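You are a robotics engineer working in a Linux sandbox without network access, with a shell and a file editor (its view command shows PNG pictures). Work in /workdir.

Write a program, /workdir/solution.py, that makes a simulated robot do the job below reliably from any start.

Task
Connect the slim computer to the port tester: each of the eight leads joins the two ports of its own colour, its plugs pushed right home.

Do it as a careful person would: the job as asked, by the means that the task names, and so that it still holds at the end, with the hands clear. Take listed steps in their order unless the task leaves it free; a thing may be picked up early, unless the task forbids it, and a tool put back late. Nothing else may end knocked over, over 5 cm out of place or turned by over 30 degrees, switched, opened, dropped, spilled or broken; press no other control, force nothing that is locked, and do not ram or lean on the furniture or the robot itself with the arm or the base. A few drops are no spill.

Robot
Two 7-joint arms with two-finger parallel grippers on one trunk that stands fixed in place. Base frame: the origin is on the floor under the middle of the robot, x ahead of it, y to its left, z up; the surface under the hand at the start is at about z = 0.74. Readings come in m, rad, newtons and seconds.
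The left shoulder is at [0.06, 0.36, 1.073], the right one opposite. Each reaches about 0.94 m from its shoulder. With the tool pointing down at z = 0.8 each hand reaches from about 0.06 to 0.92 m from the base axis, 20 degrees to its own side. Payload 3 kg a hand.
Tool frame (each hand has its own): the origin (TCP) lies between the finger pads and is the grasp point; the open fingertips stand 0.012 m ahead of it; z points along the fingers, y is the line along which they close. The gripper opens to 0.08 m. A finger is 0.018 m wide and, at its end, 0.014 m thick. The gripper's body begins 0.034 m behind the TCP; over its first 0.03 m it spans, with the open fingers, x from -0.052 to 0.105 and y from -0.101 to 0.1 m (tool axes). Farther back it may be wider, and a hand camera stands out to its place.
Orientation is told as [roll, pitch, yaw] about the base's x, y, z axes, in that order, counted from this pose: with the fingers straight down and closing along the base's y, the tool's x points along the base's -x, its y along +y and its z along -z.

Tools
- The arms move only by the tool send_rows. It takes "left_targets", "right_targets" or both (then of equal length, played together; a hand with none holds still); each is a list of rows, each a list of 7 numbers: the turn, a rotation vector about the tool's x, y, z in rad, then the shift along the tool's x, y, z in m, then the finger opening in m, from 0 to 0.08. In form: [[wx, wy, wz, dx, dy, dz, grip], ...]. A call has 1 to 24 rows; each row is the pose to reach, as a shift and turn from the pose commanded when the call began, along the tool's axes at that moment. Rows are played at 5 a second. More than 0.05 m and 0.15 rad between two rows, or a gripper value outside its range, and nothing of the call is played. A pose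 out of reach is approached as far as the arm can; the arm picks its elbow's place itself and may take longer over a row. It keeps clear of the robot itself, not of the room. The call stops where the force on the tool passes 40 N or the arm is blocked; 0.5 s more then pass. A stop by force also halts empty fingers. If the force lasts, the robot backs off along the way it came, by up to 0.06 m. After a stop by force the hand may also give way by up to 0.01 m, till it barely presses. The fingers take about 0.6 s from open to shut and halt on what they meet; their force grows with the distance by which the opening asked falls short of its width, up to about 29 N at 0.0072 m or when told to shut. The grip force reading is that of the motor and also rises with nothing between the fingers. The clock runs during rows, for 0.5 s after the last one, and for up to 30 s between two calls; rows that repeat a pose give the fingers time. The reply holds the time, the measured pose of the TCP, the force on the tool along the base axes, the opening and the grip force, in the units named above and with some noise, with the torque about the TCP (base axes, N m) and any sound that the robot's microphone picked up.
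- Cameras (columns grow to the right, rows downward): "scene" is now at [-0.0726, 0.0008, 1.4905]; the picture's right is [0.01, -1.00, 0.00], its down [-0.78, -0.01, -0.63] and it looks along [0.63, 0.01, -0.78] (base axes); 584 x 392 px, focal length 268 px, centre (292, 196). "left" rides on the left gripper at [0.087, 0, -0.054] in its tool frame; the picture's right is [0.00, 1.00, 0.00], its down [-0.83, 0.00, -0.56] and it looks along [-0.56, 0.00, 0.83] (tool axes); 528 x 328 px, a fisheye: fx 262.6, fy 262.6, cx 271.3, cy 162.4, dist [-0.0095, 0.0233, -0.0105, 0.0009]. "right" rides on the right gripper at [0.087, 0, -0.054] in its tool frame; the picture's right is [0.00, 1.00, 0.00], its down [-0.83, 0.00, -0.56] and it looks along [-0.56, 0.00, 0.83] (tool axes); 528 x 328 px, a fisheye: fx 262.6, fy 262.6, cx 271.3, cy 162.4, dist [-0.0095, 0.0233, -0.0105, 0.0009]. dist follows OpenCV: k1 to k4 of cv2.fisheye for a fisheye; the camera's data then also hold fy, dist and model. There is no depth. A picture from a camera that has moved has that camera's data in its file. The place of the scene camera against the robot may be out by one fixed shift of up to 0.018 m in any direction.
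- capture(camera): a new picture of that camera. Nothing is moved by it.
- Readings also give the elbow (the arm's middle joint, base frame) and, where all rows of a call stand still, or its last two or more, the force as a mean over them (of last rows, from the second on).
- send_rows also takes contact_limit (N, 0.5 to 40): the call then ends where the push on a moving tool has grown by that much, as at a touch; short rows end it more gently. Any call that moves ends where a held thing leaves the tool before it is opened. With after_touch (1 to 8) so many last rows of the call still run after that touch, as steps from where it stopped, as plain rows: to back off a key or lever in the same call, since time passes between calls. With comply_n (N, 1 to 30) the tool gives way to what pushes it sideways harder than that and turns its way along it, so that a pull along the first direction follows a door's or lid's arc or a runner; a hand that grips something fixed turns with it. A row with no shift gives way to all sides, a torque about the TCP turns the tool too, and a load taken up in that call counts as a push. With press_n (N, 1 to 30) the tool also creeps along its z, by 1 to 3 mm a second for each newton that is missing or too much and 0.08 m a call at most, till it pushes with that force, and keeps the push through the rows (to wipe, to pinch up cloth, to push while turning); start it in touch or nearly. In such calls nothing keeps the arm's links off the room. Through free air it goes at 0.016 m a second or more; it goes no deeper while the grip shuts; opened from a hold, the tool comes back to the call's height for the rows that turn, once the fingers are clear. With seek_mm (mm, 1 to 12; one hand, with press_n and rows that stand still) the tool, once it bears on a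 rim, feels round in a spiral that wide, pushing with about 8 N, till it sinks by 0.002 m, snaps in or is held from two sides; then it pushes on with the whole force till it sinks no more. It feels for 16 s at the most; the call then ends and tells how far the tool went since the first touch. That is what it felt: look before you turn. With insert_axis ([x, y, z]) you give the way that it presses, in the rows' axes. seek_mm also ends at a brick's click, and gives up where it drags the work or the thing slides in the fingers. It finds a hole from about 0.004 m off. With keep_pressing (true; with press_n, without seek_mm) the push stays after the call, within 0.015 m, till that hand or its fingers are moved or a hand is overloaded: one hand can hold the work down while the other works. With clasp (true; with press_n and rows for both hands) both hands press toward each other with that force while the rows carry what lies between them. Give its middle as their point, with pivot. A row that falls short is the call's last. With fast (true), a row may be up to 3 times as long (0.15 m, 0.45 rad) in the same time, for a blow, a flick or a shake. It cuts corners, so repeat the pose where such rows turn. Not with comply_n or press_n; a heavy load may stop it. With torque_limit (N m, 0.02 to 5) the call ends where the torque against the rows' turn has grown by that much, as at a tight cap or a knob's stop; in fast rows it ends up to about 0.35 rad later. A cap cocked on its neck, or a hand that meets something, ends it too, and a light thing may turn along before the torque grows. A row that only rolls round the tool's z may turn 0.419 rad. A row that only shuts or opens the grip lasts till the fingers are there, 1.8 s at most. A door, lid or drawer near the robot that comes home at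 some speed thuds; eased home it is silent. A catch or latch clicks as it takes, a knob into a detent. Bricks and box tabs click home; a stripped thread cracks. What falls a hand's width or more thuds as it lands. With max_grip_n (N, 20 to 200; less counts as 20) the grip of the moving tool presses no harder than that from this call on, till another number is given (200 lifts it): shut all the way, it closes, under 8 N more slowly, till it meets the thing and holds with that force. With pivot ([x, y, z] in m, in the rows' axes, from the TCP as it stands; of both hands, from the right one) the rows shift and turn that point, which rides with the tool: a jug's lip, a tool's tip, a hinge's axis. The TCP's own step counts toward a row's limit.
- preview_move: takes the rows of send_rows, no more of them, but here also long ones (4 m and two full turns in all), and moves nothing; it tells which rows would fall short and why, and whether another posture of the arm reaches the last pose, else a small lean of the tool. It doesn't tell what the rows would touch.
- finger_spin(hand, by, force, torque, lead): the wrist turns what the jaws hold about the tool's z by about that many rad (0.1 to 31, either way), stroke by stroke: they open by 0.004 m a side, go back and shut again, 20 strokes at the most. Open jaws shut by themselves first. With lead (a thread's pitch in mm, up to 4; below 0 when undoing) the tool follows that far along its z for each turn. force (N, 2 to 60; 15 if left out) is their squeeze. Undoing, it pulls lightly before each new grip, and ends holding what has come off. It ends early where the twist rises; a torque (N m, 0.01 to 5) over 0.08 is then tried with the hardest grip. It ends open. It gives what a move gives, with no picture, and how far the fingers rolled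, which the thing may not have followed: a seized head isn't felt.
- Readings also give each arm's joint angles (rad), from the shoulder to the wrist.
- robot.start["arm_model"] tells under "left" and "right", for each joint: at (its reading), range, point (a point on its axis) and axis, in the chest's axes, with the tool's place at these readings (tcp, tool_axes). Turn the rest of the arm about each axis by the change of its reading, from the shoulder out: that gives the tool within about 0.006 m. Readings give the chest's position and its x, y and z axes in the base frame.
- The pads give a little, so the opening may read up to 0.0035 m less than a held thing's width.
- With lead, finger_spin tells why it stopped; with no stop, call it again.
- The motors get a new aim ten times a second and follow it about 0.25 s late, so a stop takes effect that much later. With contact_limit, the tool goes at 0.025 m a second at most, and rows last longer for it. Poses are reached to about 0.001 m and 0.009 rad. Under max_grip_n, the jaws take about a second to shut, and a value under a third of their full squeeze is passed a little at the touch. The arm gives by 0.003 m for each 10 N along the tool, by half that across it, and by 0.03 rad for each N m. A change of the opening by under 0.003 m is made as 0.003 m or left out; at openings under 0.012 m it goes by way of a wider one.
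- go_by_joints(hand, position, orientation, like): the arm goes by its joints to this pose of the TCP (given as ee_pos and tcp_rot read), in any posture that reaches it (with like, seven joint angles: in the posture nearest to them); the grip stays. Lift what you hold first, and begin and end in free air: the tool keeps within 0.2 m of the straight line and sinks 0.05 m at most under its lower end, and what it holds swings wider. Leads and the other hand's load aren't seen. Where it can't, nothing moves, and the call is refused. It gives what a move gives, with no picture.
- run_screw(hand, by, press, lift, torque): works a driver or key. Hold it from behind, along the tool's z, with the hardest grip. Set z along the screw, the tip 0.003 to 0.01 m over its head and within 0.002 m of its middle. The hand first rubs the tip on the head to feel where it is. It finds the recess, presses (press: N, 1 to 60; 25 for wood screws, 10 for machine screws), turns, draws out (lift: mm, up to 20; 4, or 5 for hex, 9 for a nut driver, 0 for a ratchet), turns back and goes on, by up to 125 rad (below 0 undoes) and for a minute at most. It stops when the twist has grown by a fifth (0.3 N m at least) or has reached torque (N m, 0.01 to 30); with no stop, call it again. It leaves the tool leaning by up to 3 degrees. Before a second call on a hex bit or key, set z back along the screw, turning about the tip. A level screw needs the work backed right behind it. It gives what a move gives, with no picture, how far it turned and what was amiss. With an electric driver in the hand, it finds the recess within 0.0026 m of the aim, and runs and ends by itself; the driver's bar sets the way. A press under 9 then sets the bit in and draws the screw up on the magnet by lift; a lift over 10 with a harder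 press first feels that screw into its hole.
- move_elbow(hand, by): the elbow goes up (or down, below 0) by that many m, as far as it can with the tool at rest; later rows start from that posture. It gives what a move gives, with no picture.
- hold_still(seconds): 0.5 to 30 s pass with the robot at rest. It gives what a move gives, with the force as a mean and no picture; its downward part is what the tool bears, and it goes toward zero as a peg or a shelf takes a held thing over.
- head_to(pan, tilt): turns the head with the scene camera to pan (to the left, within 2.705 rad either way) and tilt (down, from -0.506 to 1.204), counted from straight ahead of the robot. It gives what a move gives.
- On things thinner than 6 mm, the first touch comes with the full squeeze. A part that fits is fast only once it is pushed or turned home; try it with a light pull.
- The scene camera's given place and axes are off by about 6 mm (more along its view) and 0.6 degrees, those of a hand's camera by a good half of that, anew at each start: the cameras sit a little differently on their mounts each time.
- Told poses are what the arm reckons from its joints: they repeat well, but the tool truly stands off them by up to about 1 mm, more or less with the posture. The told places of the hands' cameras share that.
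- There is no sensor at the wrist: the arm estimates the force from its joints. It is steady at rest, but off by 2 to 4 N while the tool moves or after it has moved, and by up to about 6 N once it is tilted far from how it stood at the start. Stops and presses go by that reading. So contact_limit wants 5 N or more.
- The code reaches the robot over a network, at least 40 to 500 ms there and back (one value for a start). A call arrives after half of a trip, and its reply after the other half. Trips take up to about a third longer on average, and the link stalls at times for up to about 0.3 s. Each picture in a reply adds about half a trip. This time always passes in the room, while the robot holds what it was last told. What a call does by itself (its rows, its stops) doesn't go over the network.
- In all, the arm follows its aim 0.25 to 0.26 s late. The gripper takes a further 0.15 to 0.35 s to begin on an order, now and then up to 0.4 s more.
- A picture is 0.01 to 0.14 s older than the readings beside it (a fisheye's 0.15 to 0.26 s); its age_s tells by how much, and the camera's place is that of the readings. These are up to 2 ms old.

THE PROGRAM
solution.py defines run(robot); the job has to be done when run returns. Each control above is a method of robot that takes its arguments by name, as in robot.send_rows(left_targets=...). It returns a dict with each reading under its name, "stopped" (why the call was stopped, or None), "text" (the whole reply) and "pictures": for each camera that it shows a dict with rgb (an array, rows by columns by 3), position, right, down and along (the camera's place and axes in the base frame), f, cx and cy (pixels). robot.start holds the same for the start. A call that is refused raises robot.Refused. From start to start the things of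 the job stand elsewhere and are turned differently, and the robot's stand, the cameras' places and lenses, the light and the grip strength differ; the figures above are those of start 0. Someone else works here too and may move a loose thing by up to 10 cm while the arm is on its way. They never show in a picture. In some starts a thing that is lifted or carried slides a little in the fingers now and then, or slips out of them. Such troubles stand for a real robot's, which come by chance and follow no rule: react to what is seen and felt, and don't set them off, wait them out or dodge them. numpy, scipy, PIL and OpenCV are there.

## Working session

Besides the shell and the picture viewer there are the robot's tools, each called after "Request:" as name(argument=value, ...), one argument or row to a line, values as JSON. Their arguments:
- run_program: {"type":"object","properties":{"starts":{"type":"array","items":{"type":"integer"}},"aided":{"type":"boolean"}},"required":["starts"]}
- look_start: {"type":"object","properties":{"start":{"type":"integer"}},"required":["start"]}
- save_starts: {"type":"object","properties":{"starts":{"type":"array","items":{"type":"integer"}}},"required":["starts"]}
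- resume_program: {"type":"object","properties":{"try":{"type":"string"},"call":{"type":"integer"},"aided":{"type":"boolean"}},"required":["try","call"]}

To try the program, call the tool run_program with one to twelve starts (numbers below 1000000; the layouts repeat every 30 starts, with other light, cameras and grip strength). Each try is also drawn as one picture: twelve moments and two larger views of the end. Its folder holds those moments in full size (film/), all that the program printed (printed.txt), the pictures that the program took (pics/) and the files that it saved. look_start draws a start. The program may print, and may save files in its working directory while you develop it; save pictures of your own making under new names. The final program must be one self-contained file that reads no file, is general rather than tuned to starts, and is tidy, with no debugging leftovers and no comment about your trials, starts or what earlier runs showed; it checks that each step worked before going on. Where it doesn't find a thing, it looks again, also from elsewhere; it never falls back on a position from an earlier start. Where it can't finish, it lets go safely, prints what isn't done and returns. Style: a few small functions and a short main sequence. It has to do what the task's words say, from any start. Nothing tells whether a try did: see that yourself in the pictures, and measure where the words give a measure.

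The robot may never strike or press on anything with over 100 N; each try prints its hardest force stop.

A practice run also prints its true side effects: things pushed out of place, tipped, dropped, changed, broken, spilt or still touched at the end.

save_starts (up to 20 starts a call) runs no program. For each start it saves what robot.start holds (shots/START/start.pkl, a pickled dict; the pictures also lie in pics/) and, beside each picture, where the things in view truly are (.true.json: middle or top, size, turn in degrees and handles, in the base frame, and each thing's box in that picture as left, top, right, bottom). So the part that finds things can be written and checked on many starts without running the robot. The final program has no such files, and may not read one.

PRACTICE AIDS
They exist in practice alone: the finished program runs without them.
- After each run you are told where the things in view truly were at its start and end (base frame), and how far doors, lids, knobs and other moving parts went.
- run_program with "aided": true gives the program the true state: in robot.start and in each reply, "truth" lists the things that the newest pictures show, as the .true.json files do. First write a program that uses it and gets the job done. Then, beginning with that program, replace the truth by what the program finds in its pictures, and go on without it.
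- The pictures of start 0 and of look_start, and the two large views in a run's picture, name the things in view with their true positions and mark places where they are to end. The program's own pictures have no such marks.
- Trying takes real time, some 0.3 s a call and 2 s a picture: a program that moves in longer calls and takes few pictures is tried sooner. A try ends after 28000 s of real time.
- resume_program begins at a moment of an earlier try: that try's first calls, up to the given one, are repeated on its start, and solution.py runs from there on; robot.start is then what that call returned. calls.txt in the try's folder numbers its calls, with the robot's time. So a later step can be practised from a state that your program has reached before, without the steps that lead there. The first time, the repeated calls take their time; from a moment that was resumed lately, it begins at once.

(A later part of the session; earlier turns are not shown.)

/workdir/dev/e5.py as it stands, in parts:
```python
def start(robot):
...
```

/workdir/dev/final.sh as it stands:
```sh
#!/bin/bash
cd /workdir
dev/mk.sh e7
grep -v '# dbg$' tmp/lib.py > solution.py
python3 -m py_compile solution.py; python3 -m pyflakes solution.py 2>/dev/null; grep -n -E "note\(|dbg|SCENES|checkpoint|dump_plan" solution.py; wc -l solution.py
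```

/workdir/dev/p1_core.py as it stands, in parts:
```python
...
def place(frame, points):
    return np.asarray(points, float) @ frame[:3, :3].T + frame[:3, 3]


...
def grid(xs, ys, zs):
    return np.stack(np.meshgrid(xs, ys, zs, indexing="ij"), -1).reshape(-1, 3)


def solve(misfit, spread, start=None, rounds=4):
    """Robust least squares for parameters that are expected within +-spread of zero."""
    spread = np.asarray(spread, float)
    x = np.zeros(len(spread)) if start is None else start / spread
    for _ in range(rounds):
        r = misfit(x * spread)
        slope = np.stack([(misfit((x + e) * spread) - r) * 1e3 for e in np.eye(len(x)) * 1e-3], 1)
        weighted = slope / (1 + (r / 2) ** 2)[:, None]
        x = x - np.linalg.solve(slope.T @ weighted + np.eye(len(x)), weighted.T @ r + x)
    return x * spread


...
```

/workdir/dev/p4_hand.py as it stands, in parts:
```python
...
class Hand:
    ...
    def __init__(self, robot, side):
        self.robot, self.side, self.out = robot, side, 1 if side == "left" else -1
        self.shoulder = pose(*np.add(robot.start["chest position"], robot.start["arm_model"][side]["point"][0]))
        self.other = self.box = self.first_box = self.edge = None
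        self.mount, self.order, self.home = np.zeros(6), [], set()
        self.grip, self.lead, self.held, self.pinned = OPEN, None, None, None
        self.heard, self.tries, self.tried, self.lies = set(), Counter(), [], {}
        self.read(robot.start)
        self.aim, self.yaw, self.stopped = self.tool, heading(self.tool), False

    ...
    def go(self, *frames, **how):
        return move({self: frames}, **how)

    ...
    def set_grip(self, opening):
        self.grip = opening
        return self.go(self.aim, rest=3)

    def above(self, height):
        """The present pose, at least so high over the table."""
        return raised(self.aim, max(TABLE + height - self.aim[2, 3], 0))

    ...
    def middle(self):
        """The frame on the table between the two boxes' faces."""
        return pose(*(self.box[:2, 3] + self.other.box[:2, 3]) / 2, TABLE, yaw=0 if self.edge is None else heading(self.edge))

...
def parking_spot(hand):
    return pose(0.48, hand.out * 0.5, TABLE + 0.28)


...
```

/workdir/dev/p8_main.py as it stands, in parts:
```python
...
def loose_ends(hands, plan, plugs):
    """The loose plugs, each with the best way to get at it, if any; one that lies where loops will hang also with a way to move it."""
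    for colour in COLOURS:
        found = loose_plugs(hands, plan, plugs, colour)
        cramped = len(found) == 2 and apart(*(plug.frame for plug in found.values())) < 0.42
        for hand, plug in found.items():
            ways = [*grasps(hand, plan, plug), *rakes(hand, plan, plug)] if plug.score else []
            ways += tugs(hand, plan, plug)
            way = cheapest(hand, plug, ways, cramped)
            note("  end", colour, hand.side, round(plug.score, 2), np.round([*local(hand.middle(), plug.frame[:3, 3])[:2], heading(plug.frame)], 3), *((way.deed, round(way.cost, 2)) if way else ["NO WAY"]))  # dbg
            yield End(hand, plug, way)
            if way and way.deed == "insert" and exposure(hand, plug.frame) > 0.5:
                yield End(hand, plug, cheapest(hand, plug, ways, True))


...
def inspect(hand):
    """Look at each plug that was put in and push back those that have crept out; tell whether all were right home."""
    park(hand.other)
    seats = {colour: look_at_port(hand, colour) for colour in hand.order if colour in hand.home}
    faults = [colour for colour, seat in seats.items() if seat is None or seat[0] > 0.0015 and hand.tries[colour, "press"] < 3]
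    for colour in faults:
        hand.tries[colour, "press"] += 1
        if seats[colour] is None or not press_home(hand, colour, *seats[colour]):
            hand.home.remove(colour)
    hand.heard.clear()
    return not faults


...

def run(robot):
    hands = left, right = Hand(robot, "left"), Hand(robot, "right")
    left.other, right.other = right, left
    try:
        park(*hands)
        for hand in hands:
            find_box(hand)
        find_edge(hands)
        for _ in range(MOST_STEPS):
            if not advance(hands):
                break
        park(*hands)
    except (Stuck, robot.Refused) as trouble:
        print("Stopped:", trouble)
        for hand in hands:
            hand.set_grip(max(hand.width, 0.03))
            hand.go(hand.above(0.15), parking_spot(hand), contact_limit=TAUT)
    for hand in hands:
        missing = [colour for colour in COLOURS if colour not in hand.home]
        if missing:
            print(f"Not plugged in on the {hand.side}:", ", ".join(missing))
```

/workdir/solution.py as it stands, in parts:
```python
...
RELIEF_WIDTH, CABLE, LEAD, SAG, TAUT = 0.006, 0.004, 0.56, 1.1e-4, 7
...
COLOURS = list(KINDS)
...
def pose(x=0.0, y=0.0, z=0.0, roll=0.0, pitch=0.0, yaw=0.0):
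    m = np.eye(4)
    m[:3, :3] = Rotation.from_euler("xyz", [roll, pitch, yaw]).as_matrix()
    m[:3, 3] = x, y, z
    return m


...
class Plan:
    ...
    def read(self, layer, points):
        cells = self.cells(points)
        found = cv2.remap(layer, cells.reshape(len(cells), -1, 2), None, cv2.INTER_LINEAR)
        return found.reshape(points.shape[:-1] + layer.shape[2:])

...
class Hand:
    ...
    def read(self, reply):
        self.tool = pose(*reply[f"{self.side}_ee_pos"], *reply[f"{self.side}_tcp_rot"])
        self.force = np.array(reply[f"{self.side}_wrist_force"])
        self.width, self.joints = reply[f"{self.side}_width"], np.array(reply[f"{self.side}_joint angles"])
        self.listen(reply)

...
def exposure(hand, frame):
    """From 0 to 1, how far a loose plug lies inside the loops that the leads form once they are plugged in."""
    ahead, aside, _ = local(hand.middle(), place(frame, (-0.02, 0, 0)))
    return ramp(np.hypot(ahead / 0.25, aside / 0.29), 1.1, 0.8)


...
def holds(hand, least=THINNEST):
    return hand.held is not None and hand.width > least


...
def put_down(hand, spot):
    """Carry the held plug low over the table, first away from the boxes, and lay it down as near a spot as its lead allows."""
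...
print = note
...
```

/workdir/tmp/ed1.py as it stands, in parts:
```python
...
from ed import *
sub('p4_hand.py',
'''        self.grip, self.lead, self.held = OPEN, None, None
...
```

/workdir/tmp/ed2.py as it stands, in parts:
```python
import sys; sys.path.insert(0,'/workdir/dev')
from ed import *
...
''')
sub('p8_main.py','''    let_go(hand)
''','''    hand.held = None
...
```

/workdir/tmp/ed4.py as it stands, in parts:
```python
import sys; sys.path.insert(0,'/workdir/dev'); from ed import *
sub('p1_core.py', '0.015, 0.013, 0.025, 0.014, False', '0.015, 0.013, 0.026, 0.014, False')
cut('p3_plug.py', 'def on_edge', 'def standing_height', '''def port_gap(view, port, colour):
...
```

View /workdir/tmp/a.png

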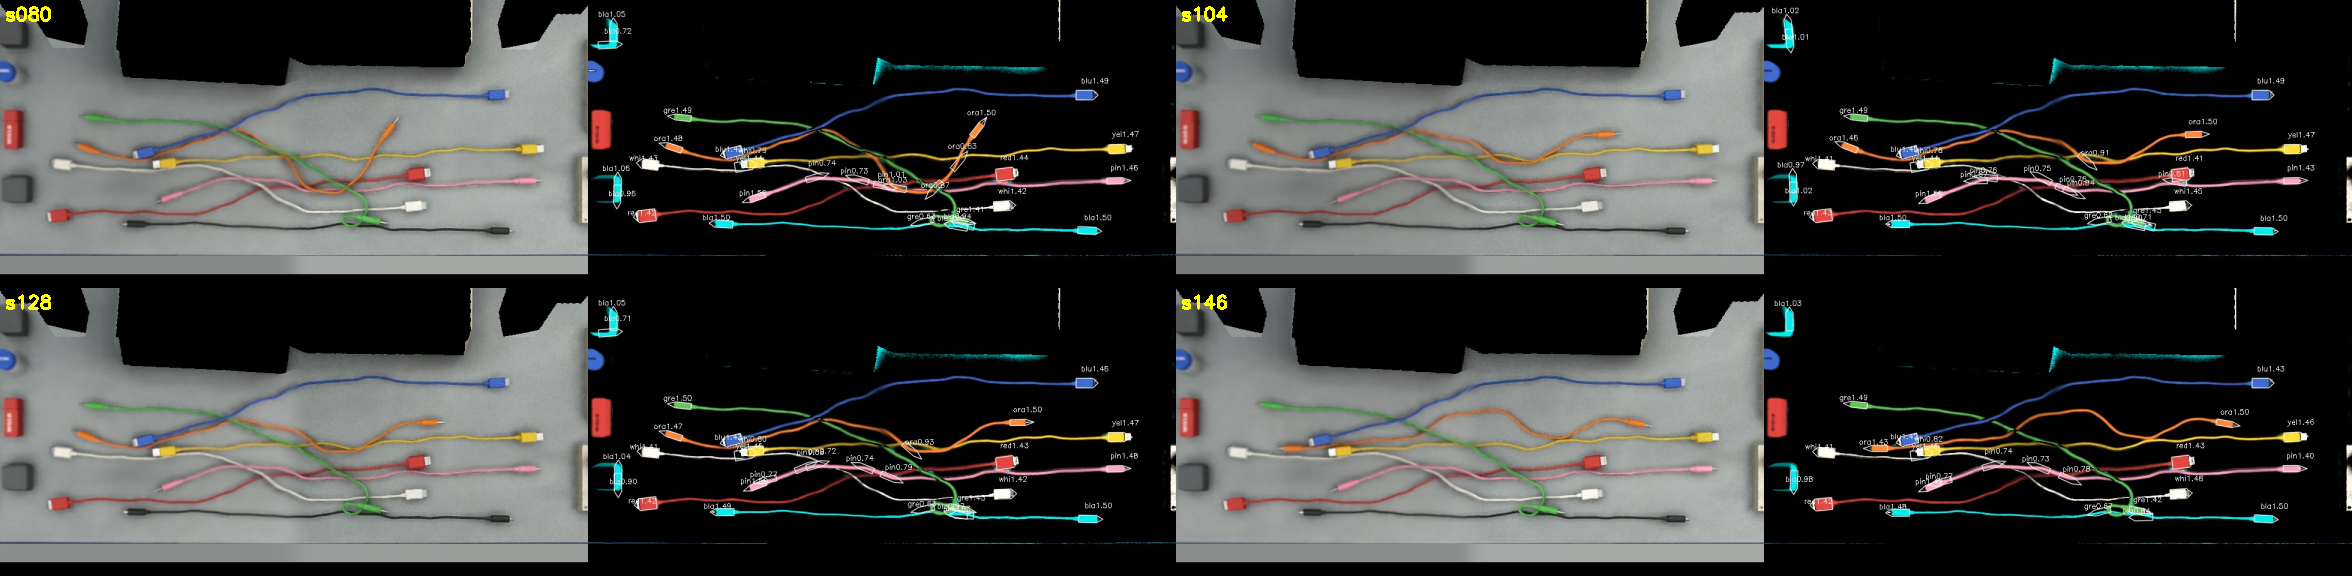

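```bash
cd /workdir; python3 tmp/offl.py 051_start294 104 | tail -22; grep -E "\] put " runs/051_start294/log.txt | cut -c1-150
```

```text
  end blue right 1.49 [-0.039 -0.352 -1.573] insert 0.0
  end white left 1.41 [-0.154  0.399  1.49 ] insert 0.0
  end white right 1.45 [-0.223 -0.214 -1.513] insert 0.0
  end yellow left 1.44 [-0.153  0.222  1.63 ] insert 1.0
  end yellow right 1.47 [-0.129 -0.404 -1.573] insert 0.0
  end green left 1.49 [-0.075  0.343  1.46 ] insert 0.0
  end green right 1.45 [-0.253 -0.144 -1.823] insert 3.0
  end pink left 1.5 [-0.215  0.219  1.97 ] insert 0.0
  end pink right 1.43 [-0.182 -0.403 -1.543] insert 0.0
  end orange left 1.46 [-0.122  0.359  1.2  ] insert 0.0
  end orange right 1.5 [-0.104 -0.239 -1.543] insert 0.0
-9.79 [('right', 'orange', 'move', 1.2, 0.01, 0.79)]
-3.4 [('left', 'yellow', 'insert', 1.0, 0.015, 0.58), ('right', 'yellow', 'insert', 0.0, 0.015, 0.0)]
-2.94 [('left', 'orange', 'insert', 0.0, 0.01, 0.0), ('right', 'orange', 'insert', 0.0, 0.01, 0.79)]
-0.99 [('left', 'blue', 'move', 2.35, 0.016, 0.38)]
-0.98 [('left', 'pink', 'insert', 0.0, 0.01, 0.07), ('right', 'pink', 'insert', 0.0, 0.01, 0.0)]
-0.57 [('left', 'yellow', 'move', 2.2, 0.015, 0.58)]
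2.59 [('left', 'white', 'insert', 0.0, 0.016, 0.0), ('right', 'white', 'insert', 0.0, 0.016, 0.0)]
3.78 [('right', 'red', 'insert', 1.35, 0.02, 0.43), ('left', 'red', 'insert', 0.0, 0.02, 0.0)]
5.38 [('left', 'black', 'insert', 1.0, 0.012, 0.0), ('right', 'black', 'insert', 0.0, 0.012, 0.0)]
6.44 [('right', 'green', 'insert', 3.0, 0.01, 0.06), ('left', 'green', 'insert', 0.0, 0.01, 0.0)]
RSS MB 446.12890625
[62 t=92 p24] put [ 0.54   -0.111   0.7541  0.     -0.     -1.5708] [-0.7  0.   0.3 -2.  -2.   1.8] 0.0084
[85 t=155 p30] put [ 0.5398 -0.0918  0.7542  0.      0.005  -1.5708] [-0.5 -0.1  0.3  2.  -3.  -0.2] 0.0086
[108 t=215 p36] put [ 0.5406 -0.0909  0.7546  0.     -0.002  -1.5708] [ 0.2 -0.4  0.8 -5.  -2.   3.8] 0.0086
[152 t=329 p50] put [ 0.5404 -0.0351  0.7546  0.      0.004  -1.5708] [-0.2 -0.3  0.3  0.   1.  -0.2] 0.0084
[175 t=394 p56] put [ 0.5401 -0.0205  0.7546  0.      0.003  -1.5708] [-0.8 -0.6  0.7  2.  -1.  -1.2] 0.0086
[201 t=475 p62] put [ 0.4    -0.0444  0.7546  0.     -0.1405 -1.5708] [ 0.   0.5  5.  -0.  -0.5 -0.2] 0.0084
[244 t=588 p76] put [ 0.54   -0.0711  0.7565  0.      0.005  -1.5708] [-0.6 -0.7  0.3 -2.   2.  -4.2] 0.0084
[267 t=649 p82] put [ 0.5397 -0.1311  0.7546  0.     -0.002  -1.5708] [-0.2 -0.4  0.   2.  -1.  -3.2] 0.0086
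[309 t=770 p94] put [ 0.54   -0.0817  0.754   0.      0.005  -1.5708] [-1.  -0.3  0.1 -2.  -3.   6.8] 0.0084
[332 t=830 p100] put [ 0.5401 -0.1419  0.7544  0.     -0.004  -1.5708] [ 0.2 -0.3  0.1  0.   1.   1.8] 0.0084
[393 t=1011 p118] put [ 0.5399 -0.0722  0.7559  0.     -0.005  -1.5708] [-0.2 -0.6 -1.  -2.  -2.   4.8] 0.0084
[416 t=1073 p124] put [ 0.54   -0.1378  0.7542  0.      0.     -1.5708] [-0.1  0.2 -0.3  2.   0.   5.8] 0.0084
```

```bash
cd /workdir; mkdir -p old/v13; cp dev/p[0-9]_*.py old/v13/; python3 - <<'E'
import sys; sys.path.insert(0,'/workdir/dev'); from ed import *
sub('p8_main.py',
'''            if way and way.deed == "insert" and exposure(hand, plug.frame) > 0.5:
''','''            moves = hand.tries[colour, "move"] + hand.tries[colour, "tug"]
            if way and way.deed == "insert" and exposure(hand, plug.frame) > 0.5 and moves < 2:
''',
'''    faults = [colour for colour, seat in seats.items() if seat is None or seat[0] > 0.0015 and hand.tries[colour, "press"] < 3]
''','''    hand.proud = {colour for colour, seat in seats.items() if seat and seat[0] > 0.0015}
    faults = [colour for colour, seat in seats.items() if not seat or colour in hand.proud and hand.tries[colour, "press"] < 3]
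''',
'''def run(robot):
''','''def give_up(hand):
    """Lay down whatever the hand holds, and draw it back gently."""
    if holds(hand):
        put_down(hand, hand.middle() @ pose(-0.2, hand.out * 0.25, yaw=hand.out * np.pi / 2))
    hand.set_grip(max(hand.width, 0.03))
    hand.go(hand.above(0.15), parking_spot(hand), contact_limit=TAUT)


def report(hand):
    missing = [colour for colour in COLOURS if colour not in hand.home - hand.proud]
    if missing:
        print(f"Not plugged right home on the {hand.side}:", ", ".join(missing))


def run(robot):
''',
'''            hand.set_grip(max(hand.width, 0.03))
            hand.go(hand.above(0.15), parking_spot(hand), contact_limit=TAUT)
    for hand in hands:
        missing = [colour for colour in COLOURS if colour not in hand.home]
        if missing:
            print(f"Not plugged in on the {hand.side}:", ", ".join(missing))''','''            give_up(hand)
    for hand in hands:
        report(hand)''')
sub('p4_hand.py','''        self.mount, self.order, self.home = np.zeros(6), [], set()
''','''        self.mount, self.order, self.home, self.proud = np.zeros(6), [], set(), set()
''')
E
dev/final.sh; awk '{n=length($0); if(n>120)a++; if(n>130)b++; if(n>140)c++} END{print a,b,c}' solution.py; awk 'length($0)>120 {print NR": "length($0)": "$0}' solution.py; grep -n "#" solution.py
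```

```text
1514 solution.py
71 25 2
213: 128:     """Points on the borders of the patches on a box's face and top, each with its way out, its way along and a point inside."""
219: 142:             rims += [(corner + side * PATCH_SIDE * left + at * up, side * left, up, inside) for at in np.arange(0.003, length - 0.002, 0.006)]
220: 132:             rims += [(corner + (side > 0) * length * up + at * left, side * up, left, inside) for at in np.linspace(-0.01, 0.01, 5)]
237: 122:     leaves_patch = (unlike[:, :-16] < 0.45 * unlike[:, 16:]) & (rise[:, 8:-8] >= np.maximum(rise[:, 7:-9], rise[:, 9:-7]))
270: 121:         x = solve(lambda x: misfit(x) / noise, [4e-3, 4e-3, 4e-3] + [7e-3] * 3 + [0.01, 0.01, 3e-3, 0.01, 0.02, 0.05], x)
363: 140:     onward = np.array([(kind.body / 2 + far * np.cos(t), far * np.sin(t), 0) for far in (0.018, 0.026) for t in np.linspace(-0.7, 0.7, 11)])
400: 137:     """Points on a lead's cable, and how far along it each lies from a start. Thick stretches only link it; black ones may be shadows."""
450: 128:     fall = np.maximum(-gaussian_filter1d(plug_tone(profile, table_grey(around), plug.colour), 2, order=1, mode="nearest"), 1e-6)
458: 125:     """The plug, flat or on its edge, fitted to its outline in several views; its score is the share of the outline found."""
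461: 125:     return max((fit_outline(views, plug._replace(frame=plug.frame @ guess)) for guess in guesses), key=lambda fit: fit.score)
471: 134:             return np.concatenate([edge_misfit(v, guess @ twist(x[:6]), e) + 4 * (x[6] - 0.45) for v, e in zip(views, edges)]) / reach
484: 126:     points = grid([-0.0003 if kind.round else -0.0012], across, heights).reshape(15, -1, 3) + crown[:, None, None] * (0, 0, 1)
501: 130:     """How far a plug's front and rear stand out from where they belong, and its strain relief to the left; None if it is gone."""
504: 132:     grey = table_grey(view.colour_at(place(port, grid(np.linspace(-0.1, -0.01, 10), np.linspace(-0.05, 0.05, 10), [-PORT_HEIGHT]))))
515: 124:     relief = likeness(seen(gap + kind.body + np.linspace(0.004, 0.01, 5), asides), grey)[..., COLOURS.index(colour)].mean(0)
656: 126:         return pose(*(self.box[:2, 3] + self.other.box[:2, 3]) / 2, TABLE, yaw=0 if self.edge is None else heading(self.edge))
668: 127:             if ((x > -0.002 - margin) & (x < BOX_DEPTH) & (abs(y) < BOX_WIDTH / 2 + 0.003 + margin) & (z < TOP + 0.003)).any():
672: 127:                 if ((x > -0.034 - margin) & (x < 0) & (aside < 0.016 + margin) & (z < KINDS[colour].height / 2 + 0.001)).any():
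683: 131:         legs = {hand: hand.numbers(hand.leaning(goal), tracks[hand][-1][5]) - tracks[hand][-1] for hand, goal in zip(hands, goals)}
718: 122:                 hand.read(hand.robot.go_by_joints(hand=hand.side, position=position, orientation=[0, 0, 0], like=POSTURE))
766: 129:                 view.hide(owner.port(colour), [-0.04, 0], np.array([-0.5, 0.5]) * (KINDS[colour].width + 0.003), [-0.007, 0.007])
798: 140:     lines = [hands[0].middle() @ pose(yaw=yaw) @ pose(back) for yaw in np.linspace(-0.2, 0.2, 41) for back in np.arange(-0.4, -0.24, 0.002)]
826: 126:     """How far the hand's box stands over each lead, from its right end to its left; a hidden stretch is taken as straight."""
853: 136:     beneath = place(level(plug.frame), grid(np.arange(-0.055, kind.tip, 0.002), np.linspace(-1, 1, 12) * (kind.width / 2 + 0.003), [0]))
856: 127:     return plug._replace(frame=pose(*plug.frame[:2, 3], TABLE + half, roll=on_edge(plug) * np.pi / 2, yaw=heading(plug.frame)))
860: 126:     """0 where no other lead lies at these points, 1 for a loose cable, and 3 for a plug or a cable that hangs from a port."""
861: 138:     cables, plugs, hanging = (np.sort(plan.foreign(layer, colour, points))[-6:].mean() for layer in (plan.like, plan.thick, plan.hanging))
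883: 137:     crowd = crowding(plan, plug.colour, place(pose(x, y, z, yaw=yaw), grid(np.linspace(-0.011, 0.011, 12), np.r_[-beside, beside], [0])))
886: 124:     return Way("move", crowd + 0.6 * abs(pitch) + abs(skew), within_reach(hand, pose(x, y, z, pitch=pitch, yaw=yaw)), width)
914: 132:     offsets = [local(owner.port(colour), frame[:3, 3]) * (1, owner.out, 1) for owner in (hand, hand.other) for colour in owner.home]
922: 139:     return PORT_PITCH - (KINDS[colour].width + max(beside, default=0)) / 2 < FINGER_THICK + 0.0008 or ahead < -0.008 and abs(aside) < 0.045
926: 138:     """The places along a plug where the hand has room to hold it, the best first: as upright as may be, and leaning as its port needs."""
928: 132:     for rank, back in enumerate([body - 0.005, body - 0.009, body - 0.001, body - 0.012, body + 0.002, 0.006, 0.001, body + 0.011]):
933: 134:             way = next((way for way in (grasp_at(hand, plan, plug, back, *slant) for slant in options) if hand.fits(way.frame)), None)
941: 128:     covered = crowding(plan, plug.colour, place(plug.frame, grid(np.linspace(-kind.body, -0.003, 24), [-0.002, 0, 0.002], [0])))
943: 124:         cost, pitch, on_relief = way.cost + covered, angles(way.frame)[1] - angles(plug.frame)[1], way.width == RELIEF_WIDTH
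946: 133:         direct = -0.4 < pitch < most and not on_edge(plug) and reaches_port(hand, plug.colour, np.linalg.inv(plug.frame) @ way.frame)
947: 129:         if (direct or pitch < 0.1 and back > 0.022 and not on_relief) and way.width <= kind.width and not beside_box(hand, plug):
962: 123:     """Where fingertips can get behind a plug or its cable (box frame), each with its deed, its cost and the plug's lag."""
977: 124:     need = next((length for length in np.arange(0, 0.16, 0.005) if hand.fits(pose(*-length * box[:3, 0]) @ held, 0.004)), 0)
981: 122:             return box @ pose(ahead, side, TABLE + height - box[2, 3], pitch=pitch) @ pose(FINGER_WIDE / 2, 0, FINGER_TIP)
984: 127:         lane = grid(np.arange(-need - lag - 0.02, 0.021, 0.002) + behind, side + np.linspace(-0.02, 0.035, 14) * hand.out, [0])
995: 137:         frame = within_reach(hand, pose(*(ahead + behind)[:2] / 2, TABLE + FINGER_TIP + 0.001, yaw=np.arctan2(*(ahead - behind)[1::-1])))
1004: 125:     """The best of the ways to deal with a plug; a deed grows dearer each time it is tried, most of all in the same place."""
1011: 127:     return min((weighed(way) for way in ways if not (barred and way.deed == "insert")), key=lambda way: way.cost, default=None)
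1023: 139:         worth += plan.read(room, spots[:, None] + place(facing, grid(-np.arange(0, length + 0.01, 0.02), [0], [0]))).min(1).clip(0, enough)
1044: 129:     """Take a plug from above or, if the fingers land on a neighbour, by sliding along it from ahead; tell whether it is held."""
1136: 127:     """Carry the held plug low over the table, first away from the boxes, and lay it down as near a spot as its lead allows."""
1138: 134:     at = carrying(hand, pose(*spot[:2, 3], TABLE + (kind.height if hand.held.square else kind.width) / 2 + 0.0005, yaw=heading(spot)))
1139: 130:     at = raised(at, max(TABLE + 0.0015 - place(at, grid([-FINGER_WIDE / 2, FINGER_WIDE / 2], [0], [-FINGER_TIP]))[:, 2].min(), 0))
1141: 127:     clear = pose(min(over[0, 3], hand.aim[0, 3]), hand.aim[1, 3], over[2, 3], pitch=angles(hand.aim)[1], yaw=heading(hand.aim))
1159: 121:     return pose(*offset * min(length / np.linalg.norm(offset) - 1, 0)) @ frame if hand.lead in hand.other.home else frame
1179: 125:     colour, depths = max(overlaps(hand, plan, plugs).items(), key=lambda lead: lead[1].max(), default=(None, np.full(2, -1)))
1182: 132:     if not hand.pinned or hand.tries[colour, "peel"] + hand.other.tries[colour, "peel"] or hand.tries["box"] >= 3 or length < 0.005:
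1185: 130:     before, after = (touch @ pose(ahead, pitch=-0.5) @ pose(-FINGER_WIDE / 2, 0, FINGER_TIP) for ahead in (-0.01, length + 0.004))
1195: 125:     """The other hand takes the held plug by its nose, which squares it, turns it flat if it is on edge and gives it back."""
1210: 130:             back = kind.body + FINGER_WIDE / 2 + 0.002 if by_relief else max(kind.body - 0.005, overlap + FINGER_WIDE / 2 + 0.006)
1211: 138:             way = Way("insert", 0, plug.frame @ upright_grasp(hand, colour, back), RELIEF_WIDTH if by_relief else kind.width, direct=True)
1225: 128:     if haul({hand: [hand.above(0.12), level(offer)]}) and hand.go(offer, rest=2, contact_limit=hand.pull() + 6) and holds(hand):
1235: 124:     waits = {hand: carrying(hand, hand.middle() @ pose(-0.13, hand.out * 0.22, 0.09, yaw=hand.out * 0.6)) for hand in hands}
1236: 121:     return haul({hand: [pose(*0.2 * (wait - hand.aim)[:2, 3]) @ hand.above(0.09), wait] for hand, wait in waits.items()})
1260: 121:         if depth > 0.0035 or jams == 3 or force > (12 if latched or "snap" in hand.heard else 11 if depth < rim else 30):
1263: 143:             hand.go(*(pose(*hand.box[:3, 1:3] @ (np.cos(t), 1.5 * np.sin(t)) * 0.0012) @ hand.aim for t in np.arange(9) * np.pi / 4), hand.aim)
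1313: 126:     way = Way("insert", 0, raised(plug.frame @ upright_grasp(hand, colour, KINDS[colour].body + 0.013), -0.001), RELIEF_WIDTH)
1348: 125:     """A doubtful plug, unless the cable runs on well past it; else a plug at the place where the cable goes out of sight."""
1358: 135:     """The loose plugs, each with the best way to get at it, if any; one that lies where loops will hang also with a way to move it."""
1373: 126:     """First a lead that is pinned or half in, then plugs near the boxes, then easy leads that won't hang over other plugs."""
1378: 126:     cost -= 4 * beside_box(hand, plug) + 1.2 * (ahead.max() > -0.145) + 4 * max(exposure(hand, end.plug.frame) for end in job)
1381: 136:     others = [frame for owner in (hand, hand.other) for colour, frame in owner.lies.items() if colour not in {plug.colour, *owner.home}]
1412: 125:             way = cheapest(hand, plug, [*grasps(hand, near, plug), *rakes(hand, plan, plug)], way.deed != "insert" or unsure)
1455: 127:     faults = [colour for colour, seat in seats.items() if not seat or colour in hand.proud and hand.tries[colour, "press"] < 3]
40:# ---------------------------------------------------------------- geometry
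108:# ---------------------------------------------------------------- pictures
180:# ---------------------------------------------------------------- the two boxes
296:# ---------------------------------------------------------------- the leads
326:        rgb[(self.from_edge < 0.001) & (rgb.max(-1) < 0.95 * grey.max())] = grey  # the dark floor beyond the table
527:# ---------------------------------------------------------------- the hands
758:# ---------------------------------------------------------------- looking at the table
865:# ---------------------------------------------------------------- ways to get at a plug
1031:# ---------------------------------------------------------------- handling a plug
1034:THINNEST, ON_CABLE = 0.0045, 0.0015  # the least openings at which the fingers hold a plug, or its cable
1223:    if straight:  # a wrist this straight would flip over on the way
1323:# ---------------------------------------------------------------- the job
```

```bash
cd /workdir; mkdir -p old/v14; cp dev/p[0-9]_*.py old/v14/; cp solution.py old/v14/final.py; python3 - <<'E'
import re,glob,ast
def args_at(s,i):
    """split the top-level args of the call whose '(' is at i; return args, end"""
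    d=0;a=[];st=i+1
    for j in range(i,len(s)):
        c=s[j]
        if c in '([{': d+=1
        elif c in ')]}':
            d-=1
            if d==0: a.append(s[st:j].strip()); return a,j+1
        elif c==',' and d==1: a.append(s[st:j].strip()); st=j+1
def rewrite(s,name,f):
    pos=0
    while True:
        m=re.search(r'(?<![\w.])'+re.escape(name)+r'\(',s[pos:])
        if not m: return s
        i=pos+m.start(); a,e=args_at(s,i+len(name))
        r=f(a)
        if r: s=s[:i]+r+s[e:]
        pos=i+3
def lin(a):
    if len(a)==3 and a[0]=='-'+a[1]: return f'fan({a[1]}, {a[2]})'
def pl(a):
    if len(a)==2 and a[1].startswith('grid('):
        g,e=args_at(a[1],4)
        if e==len(a[1]) and len(g)==3 and g[2]=='[0]': return f'sheet({a[0]}, {g[0]}, {g[1]})'
for f in sorted(glob.glob('/workdir/dev/p[0-9]_*.py')):
    s=open(f).read()
    s=rewrite(s,'np.linspace',lin); s=rewrite(s,'place',pl)
    s=re.sub(r'fan\(1, (\d+)\) \* \(([^()]*)\)',r'fan(\2, \1)',s)
    open(f,'w').write(s)
import sys; sys.path.insert(0,'/workdir/dev'); from ed import *
sub('p1_core.py','''def solve(misfit''','''def fan(half, count):
    """So many evenly spaced values from -half to half."""
    return np.linspace(-half, half, count)


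def sheet(frame, xs, ys):
    """A grid of points in the plane of a frame's x and y."""
    return place(frame, grid(xs, ys, [0]))


def solve(misfit''')
E
dev/final.sh; grep -n -w -E "fan|sheet" solution.py | wc -l; awk 'length($0)>120 {print NR": "length($0)": "$0}' solution.py; grep -n "0.5, 0.5\|fan(0.5" solution.py
```

```text
1524 solution.py
30
223: 128:     """Points on the borders of the patches on a box's face and top, each with its way out, its way along and a point inside."""
229: 142:             rims += [(corner + side * PATCH_SIDE * left + at * up, side * left, up, inside) for at in np.arange(0.003, length - 0.002, 0.006)]
247: 122:     leaves_patch = (unlike[:, :-16] < 0.45 * unlike[:, 16:]) & (rise[:, 8:-8] >= np.maximum(rise[:, 7:-9], rise[:, 9:-7]))
280: 121:         x = solve(lambda x: misfit(x) / noise, [4e-3, 4e-3, 4e-3] + [7e-3] * 3 + [0.01, 0.01, 3e-3, 0.01, 0.02, 0.05], x)
373: 126:     onward = np.array([(kind.body / 2 + far * np.cos(t), far * np.sin(t), 0) for far in (0.018, 0.026) for t in fan(0.7, 11)])
410: 137:     """Points on a lead's cable, and how far along it each lies from a start. Thick stretches only link it; black ones may be shadows."""
460: 128:     fall = np.maximum(-gaussian_filter1d(plug_tone(profile, table_grey(around), plug.colour), 2, order=1, mode="nearest"), 1e-6)
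468: 125:     """The plug, flat or on its edge, fitted to its outline in several views; its score is the share of the outline found."""
471: 125:     return max((fit_outline(views, plug._replace(frame=plug.frame @ guess)) for guess in guesses), key=lambda fit: fit.score)
481: 134:             return np.concatenate([edge_misfit(v, guess @ twist(x[:6]), e) + 4 * (x[6] - 0.45) for v, e in zip(views, edges)]) / reach
494: 126:     points = grid([-0.0003 if kind.round else -0.0012], across, heights).reshape(15, -1, 3) + crown[:, None, None] * (0, 0, 1)
511: 130:     """How far a plug's front and rear stand out from where they belong, and its strain relief to the left; None if it is gone."""
525: 124:     relief = likeness(seen(gap + kind.body + np.linspace(0.004, 0.01, 5), asides), grey)[..., COLOURS.index(colour)].mean(0)
666: 126:         return pose(*(self.box[:2, 3] + self.other.box[:2, 3]) / 2, TABLE, yaw=0 if self.edge is None else heading(self.edge))
678: 127:             if ((x > -0.002 - margin) & (x < BOX_DEPTH) & (abs(y) < BOX_WIDTH / 2 + 0.003 + margin) & (z < TOP + 0.003)).any():
682: 127:                 if ((x > -0.034 - margin) & (x < 0) & (aside < 0.016 + margin) & (z < KINDS[colour].height / 2 + 0.001)).any():
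693: 131:         legs = {hand: hand.numbers(hand.leaning(goal), tracks[hand][-1][5]) - tracks[hand][-1] for hand, goal in zip(hands, goals)}
728: 122:                 hand.read(hand.robot.go_by_joints(hand=hand.side, position=position, orientation=[0, 0, 0], like=POSTURE))
776: 129:                 view.hide(owner.port(colour), [-0.04, 0], np.array([-0.5, 0.5]) * (KINDS[colour].width + 0.003), [-0.007, 0.007])
808: 126:     lines = [hands[0].middle() @ pose(yaw=yaw) @ pose(back) for yaw in fan(0.2, 41) for back in np.arange(-0.4, -0.24, 0.002)]
836: 126:     """How far the hand's box stands over each lead, from its right end to its left; a hidden stretch is taken as straight."""
866: 127:     return plug._replace(frame=pose(*plug.frame[:2, 3], TABLE + half, roll=on_edge(plug) * np.pi / 2, yaw=heading(plug.frame)))
870: 126:     """0 where no other lead lies at these points, 1 for a loose cable, and 3 for a plug or a cable that hangs from a port."""
871: 138:     cables, plugs, hanging = (np.sort(plan.foreign(layer, colour, points))[-6:].mean() for layer in (plan.like, plan.thick, plan.hanging))
896: 124:     return Way("move", crowd + 0.6 * abs(pitch) + abs(skew), within_reach(hand, pose(x, y, z, pitch=pitch, yaw=yaw)), width)
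924: 132:     offsets = [local(owner.port(colour), frame[:3, 3]) * (1, owner.out, 1) for owner in (hand, hand.other) for colour in owner.home]
932: 139:     return PORT_PITCH - (KINDS[colour].width + max(beside, default=0)) / 2 < FINGER_THICK + 0.0008 or ahead < -0.008 and abs(aside) < 0.045
936: 138:     """The places along a plug where the hand has room to hold it, the best first: as upright as may be, and leaning as its port needs."""
938: 132:     for rank, back in enumerate([body - 0.005, body - 0.009, body - 0.001, body - 0.012, body + 0.002, 0.006, 0.001, body + 0.011]):
943: 134:             way = next((way for way in (grasp_at(hand, plan, plug, back, *slant) for slant in options) if hand.fits(way.frame)), None)
953: 124:         cost, pitch, on_relief = way.cost + covered, angles(way.frame)[1] - angles(plug.frame)[1], way.width == RELIEF_WIDTH
956: 133:         direct = -0.4 < pitch < most and not on_edge(plug) and reaches_port(hand, plug.colour, np.linalg.inv(plug.frame) @ way.frame)
957: 129:         if (direct or pitch < 0.1 and back > 0.022 and not on_relief) and way.width <= kind.width and not beside_box(hand, plug):
972: 123:     """Where fingertips can get behind a plug or its cable (box frame), each with its deed, its cost and the plug's lag."""
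987: 124:     need = next((length for length in np.arange(0, 0.16, 0.005) if hand.fits(pose(*-length * box[:3, 0]) @ held, 0.004)), 0)
991: 122:             return box @ pose(ahead, side, TABLE + height - box[2, 3], pitch=pitch) @ pose(FINGER_WIDE / 2, 0, FINGER_TIP)
994: 127:         lane = grid(np.arange(-need - lag - 0.02, 0.021, 0.002) + behind, side + np.linspace(-0.02, 0.035, 14) * hand.out, [0])
1005: 137:         frame = within_reach(hand, pose(*(ahead + behind)[:2] / 2, TABLE + FINGER_TIP + 0.001, yaw=np.arctan2(*(ahead - behind)[1::-1])))
1014: 125:     """The best of the ways to deal with a plug; a deed grows dearer each time it is tried, most of all in the same place."""
1021: 127:     return min((weighed(way) for way in ways if not (barred and way.deed == "insert")), key=lambda way: way.cost, default=None)
1033: 128:         worth += plan.read(room, spots[:, None] + sheet(facing, -np.arange(0, length + 0.01, 0.02), [0])).min(1).clip(0, enough)
1054: 129:     """Take a plug from above or, if the fingers land on a neighbour, by sliding along it from ahead; tell whether it is held."""
1146: 127:     """Carry the held plug low over the table, first away from the boxes, and lay it down as near a spot as its lead allows."""
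1148: 134:     at = carrying(hand, pose(*spot[:2, 3], TABLE + (kind.height if hand.held.square else kind.width) / 2 + 0.0005, yaw=heading(spot)))
1149: 130:     at = raised(at, max(TABLE + 0.0015 - place(at, grid([-FINGER_WIDE / 2, FINGER_WIDE / 2], [0], [-FINGER_TIP]))[:, 2].min(), 0))
1151: 127:     clear = pose(min(over[0, 3], hand.aim[0, 3]), hand.aim[1, 3], over[2, 3], pitch=angles(hand.aim)[1], yaw=heading(hand.aim))
1169: 121:     return pose(*offset * min(length / np.linalg.norm(offset) - 1, 0)) @ frame if hand.lead in hand.other.home else frame
1189: 125:     colour, depths = max(overlaps(hand, plan, plugs).items(), key=lambda lead: lead[1].max(), default=(None, np.full(2, -1)))
1192: 132:     if not hand.pinned or hand.tries[colour, "peel"] + hand.other.tries[colour, "peel"] or hand.tries["box"] >= 3 or length < 0.005:
1195: 130:     before, after = (touch @ pose(ahead, pitch=-0.5) @ pose(-FINGER_WIDE / 2, 0, FINGER_TIP) for ahead in (-0.01, length + 0.004))
1205: 125:     """The other hand takes the held plug by its nose, which squares it, turns it flat if it is on edge and gives it back."""
1220: 130:             back = kind.body + FINGER_WIDE / 2 + 0.002 if by_relief else max(kind.body - 0.005, overlap + FINGER_WIDE / 2 + 0.006)
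1221: 138:             way = Way("insert", 0, plug.frame @ upright_grasp(hand, colour, back), RELIEF_WIDTH if by_relief else kind.width, direct=True)
1235: 128:     if haul({hand: [hand.above(0.12), level(offer)]}) and hand.go(offer, rest=2, contact_limit=hand.pull() + 6) and holds(hand):
1245: 124:     waits = {hand: carrying(hand, hand.middle() @ pose(-0.13, hand.out * 0.22, 0.09, yaw=hand.out * 0.6)) for hand in hands}
1246: 121:     return haul({hand: [pose(*0.2 * (wait - hand.aim)[:2, 3]) @ hand.above(0.09), wait] for hand, wait in waits.items()})
1270: 121:         if depth > 0.0035 or jams == 3 or force > (12 if latched or "snap" in hand.heard else 11 if depth < rim else 30):
1273: 143:             hand.go(*(pose(*hand.box[:3, 1:3] @ (np.cos(t), 1.5 * np.sin(t)) * 0.0012) @ hand.aim for t in np.arange(9) * np.pi / 4), hand.aim)
1323: 126:     way = Way("insert", 0, raised(plug.frame @ upright_grasp(hand, colour, KINDS[colour].body + 0.013), -0.001), RELIEF_WIDTH)
1358: 125:     """A doubtful plug, unless the cable runs on well past it; else a plug at the place where the cable goes out of sight."""
1368: 135:     """The loose plugs, each with the best way to get at it, if any; one that lies where loops will hang also with a way to move it."""
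1383: 126:     """First a lead that is pinned or half in, then plugs near the boxes, then easy leads that won't hang over other plugs."""
1388: 126:     cost -= 4 * beside_box(hand, plug) + 1.2 * (ahead.max() > -0.145) + 4 * max(exposure(hand, end.plug.frame) for end in job)
1391: 136:     others = [frame for owner in (hand, hand.other) for colour, frame in owner.lies.items() if colour not in {plug.colour, *owner.home}]
1422: 125:             way = cheapest(hand, plug, [*grasps(hand, near, plug), *rakes(hand, plan, plug)], way.deed != "insert" or unsure)
1465: 127:     faults = [colour for colour, seat in seats.items() if not seat or colour in hand.proud and hand.tries[colour, "press"] < 3]
348:        corners = sheet(plug.frame, [-0.005, kind.tip], np.array([-0.5, 0.5]) * (kind.width - 0.004))
774:            view.hide(owner.box, [-0.002, BOX_DEPTH], fan(0.5, 5) * BOX_WIDTH, [0.003 - PORT_HEIGHT, TOP])
776:                view.hide(owner.port(colour), [-0.04, 0], np.array([-0.5, 0.5]) * (KINDS[colour].width + 0.003), [-0.007, 0.007])
841:        depths[colour] = np.interp(fan(0.5, 12) * BOX_WIDTH, np.sort(y), x[np.argsort(y)])
973:    x, y, _ = local(box, sheet(plug.frame, [-0.036, 0], np.array([-0.5, 0.5]) * KINDS[plug.colour].width)).T
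```

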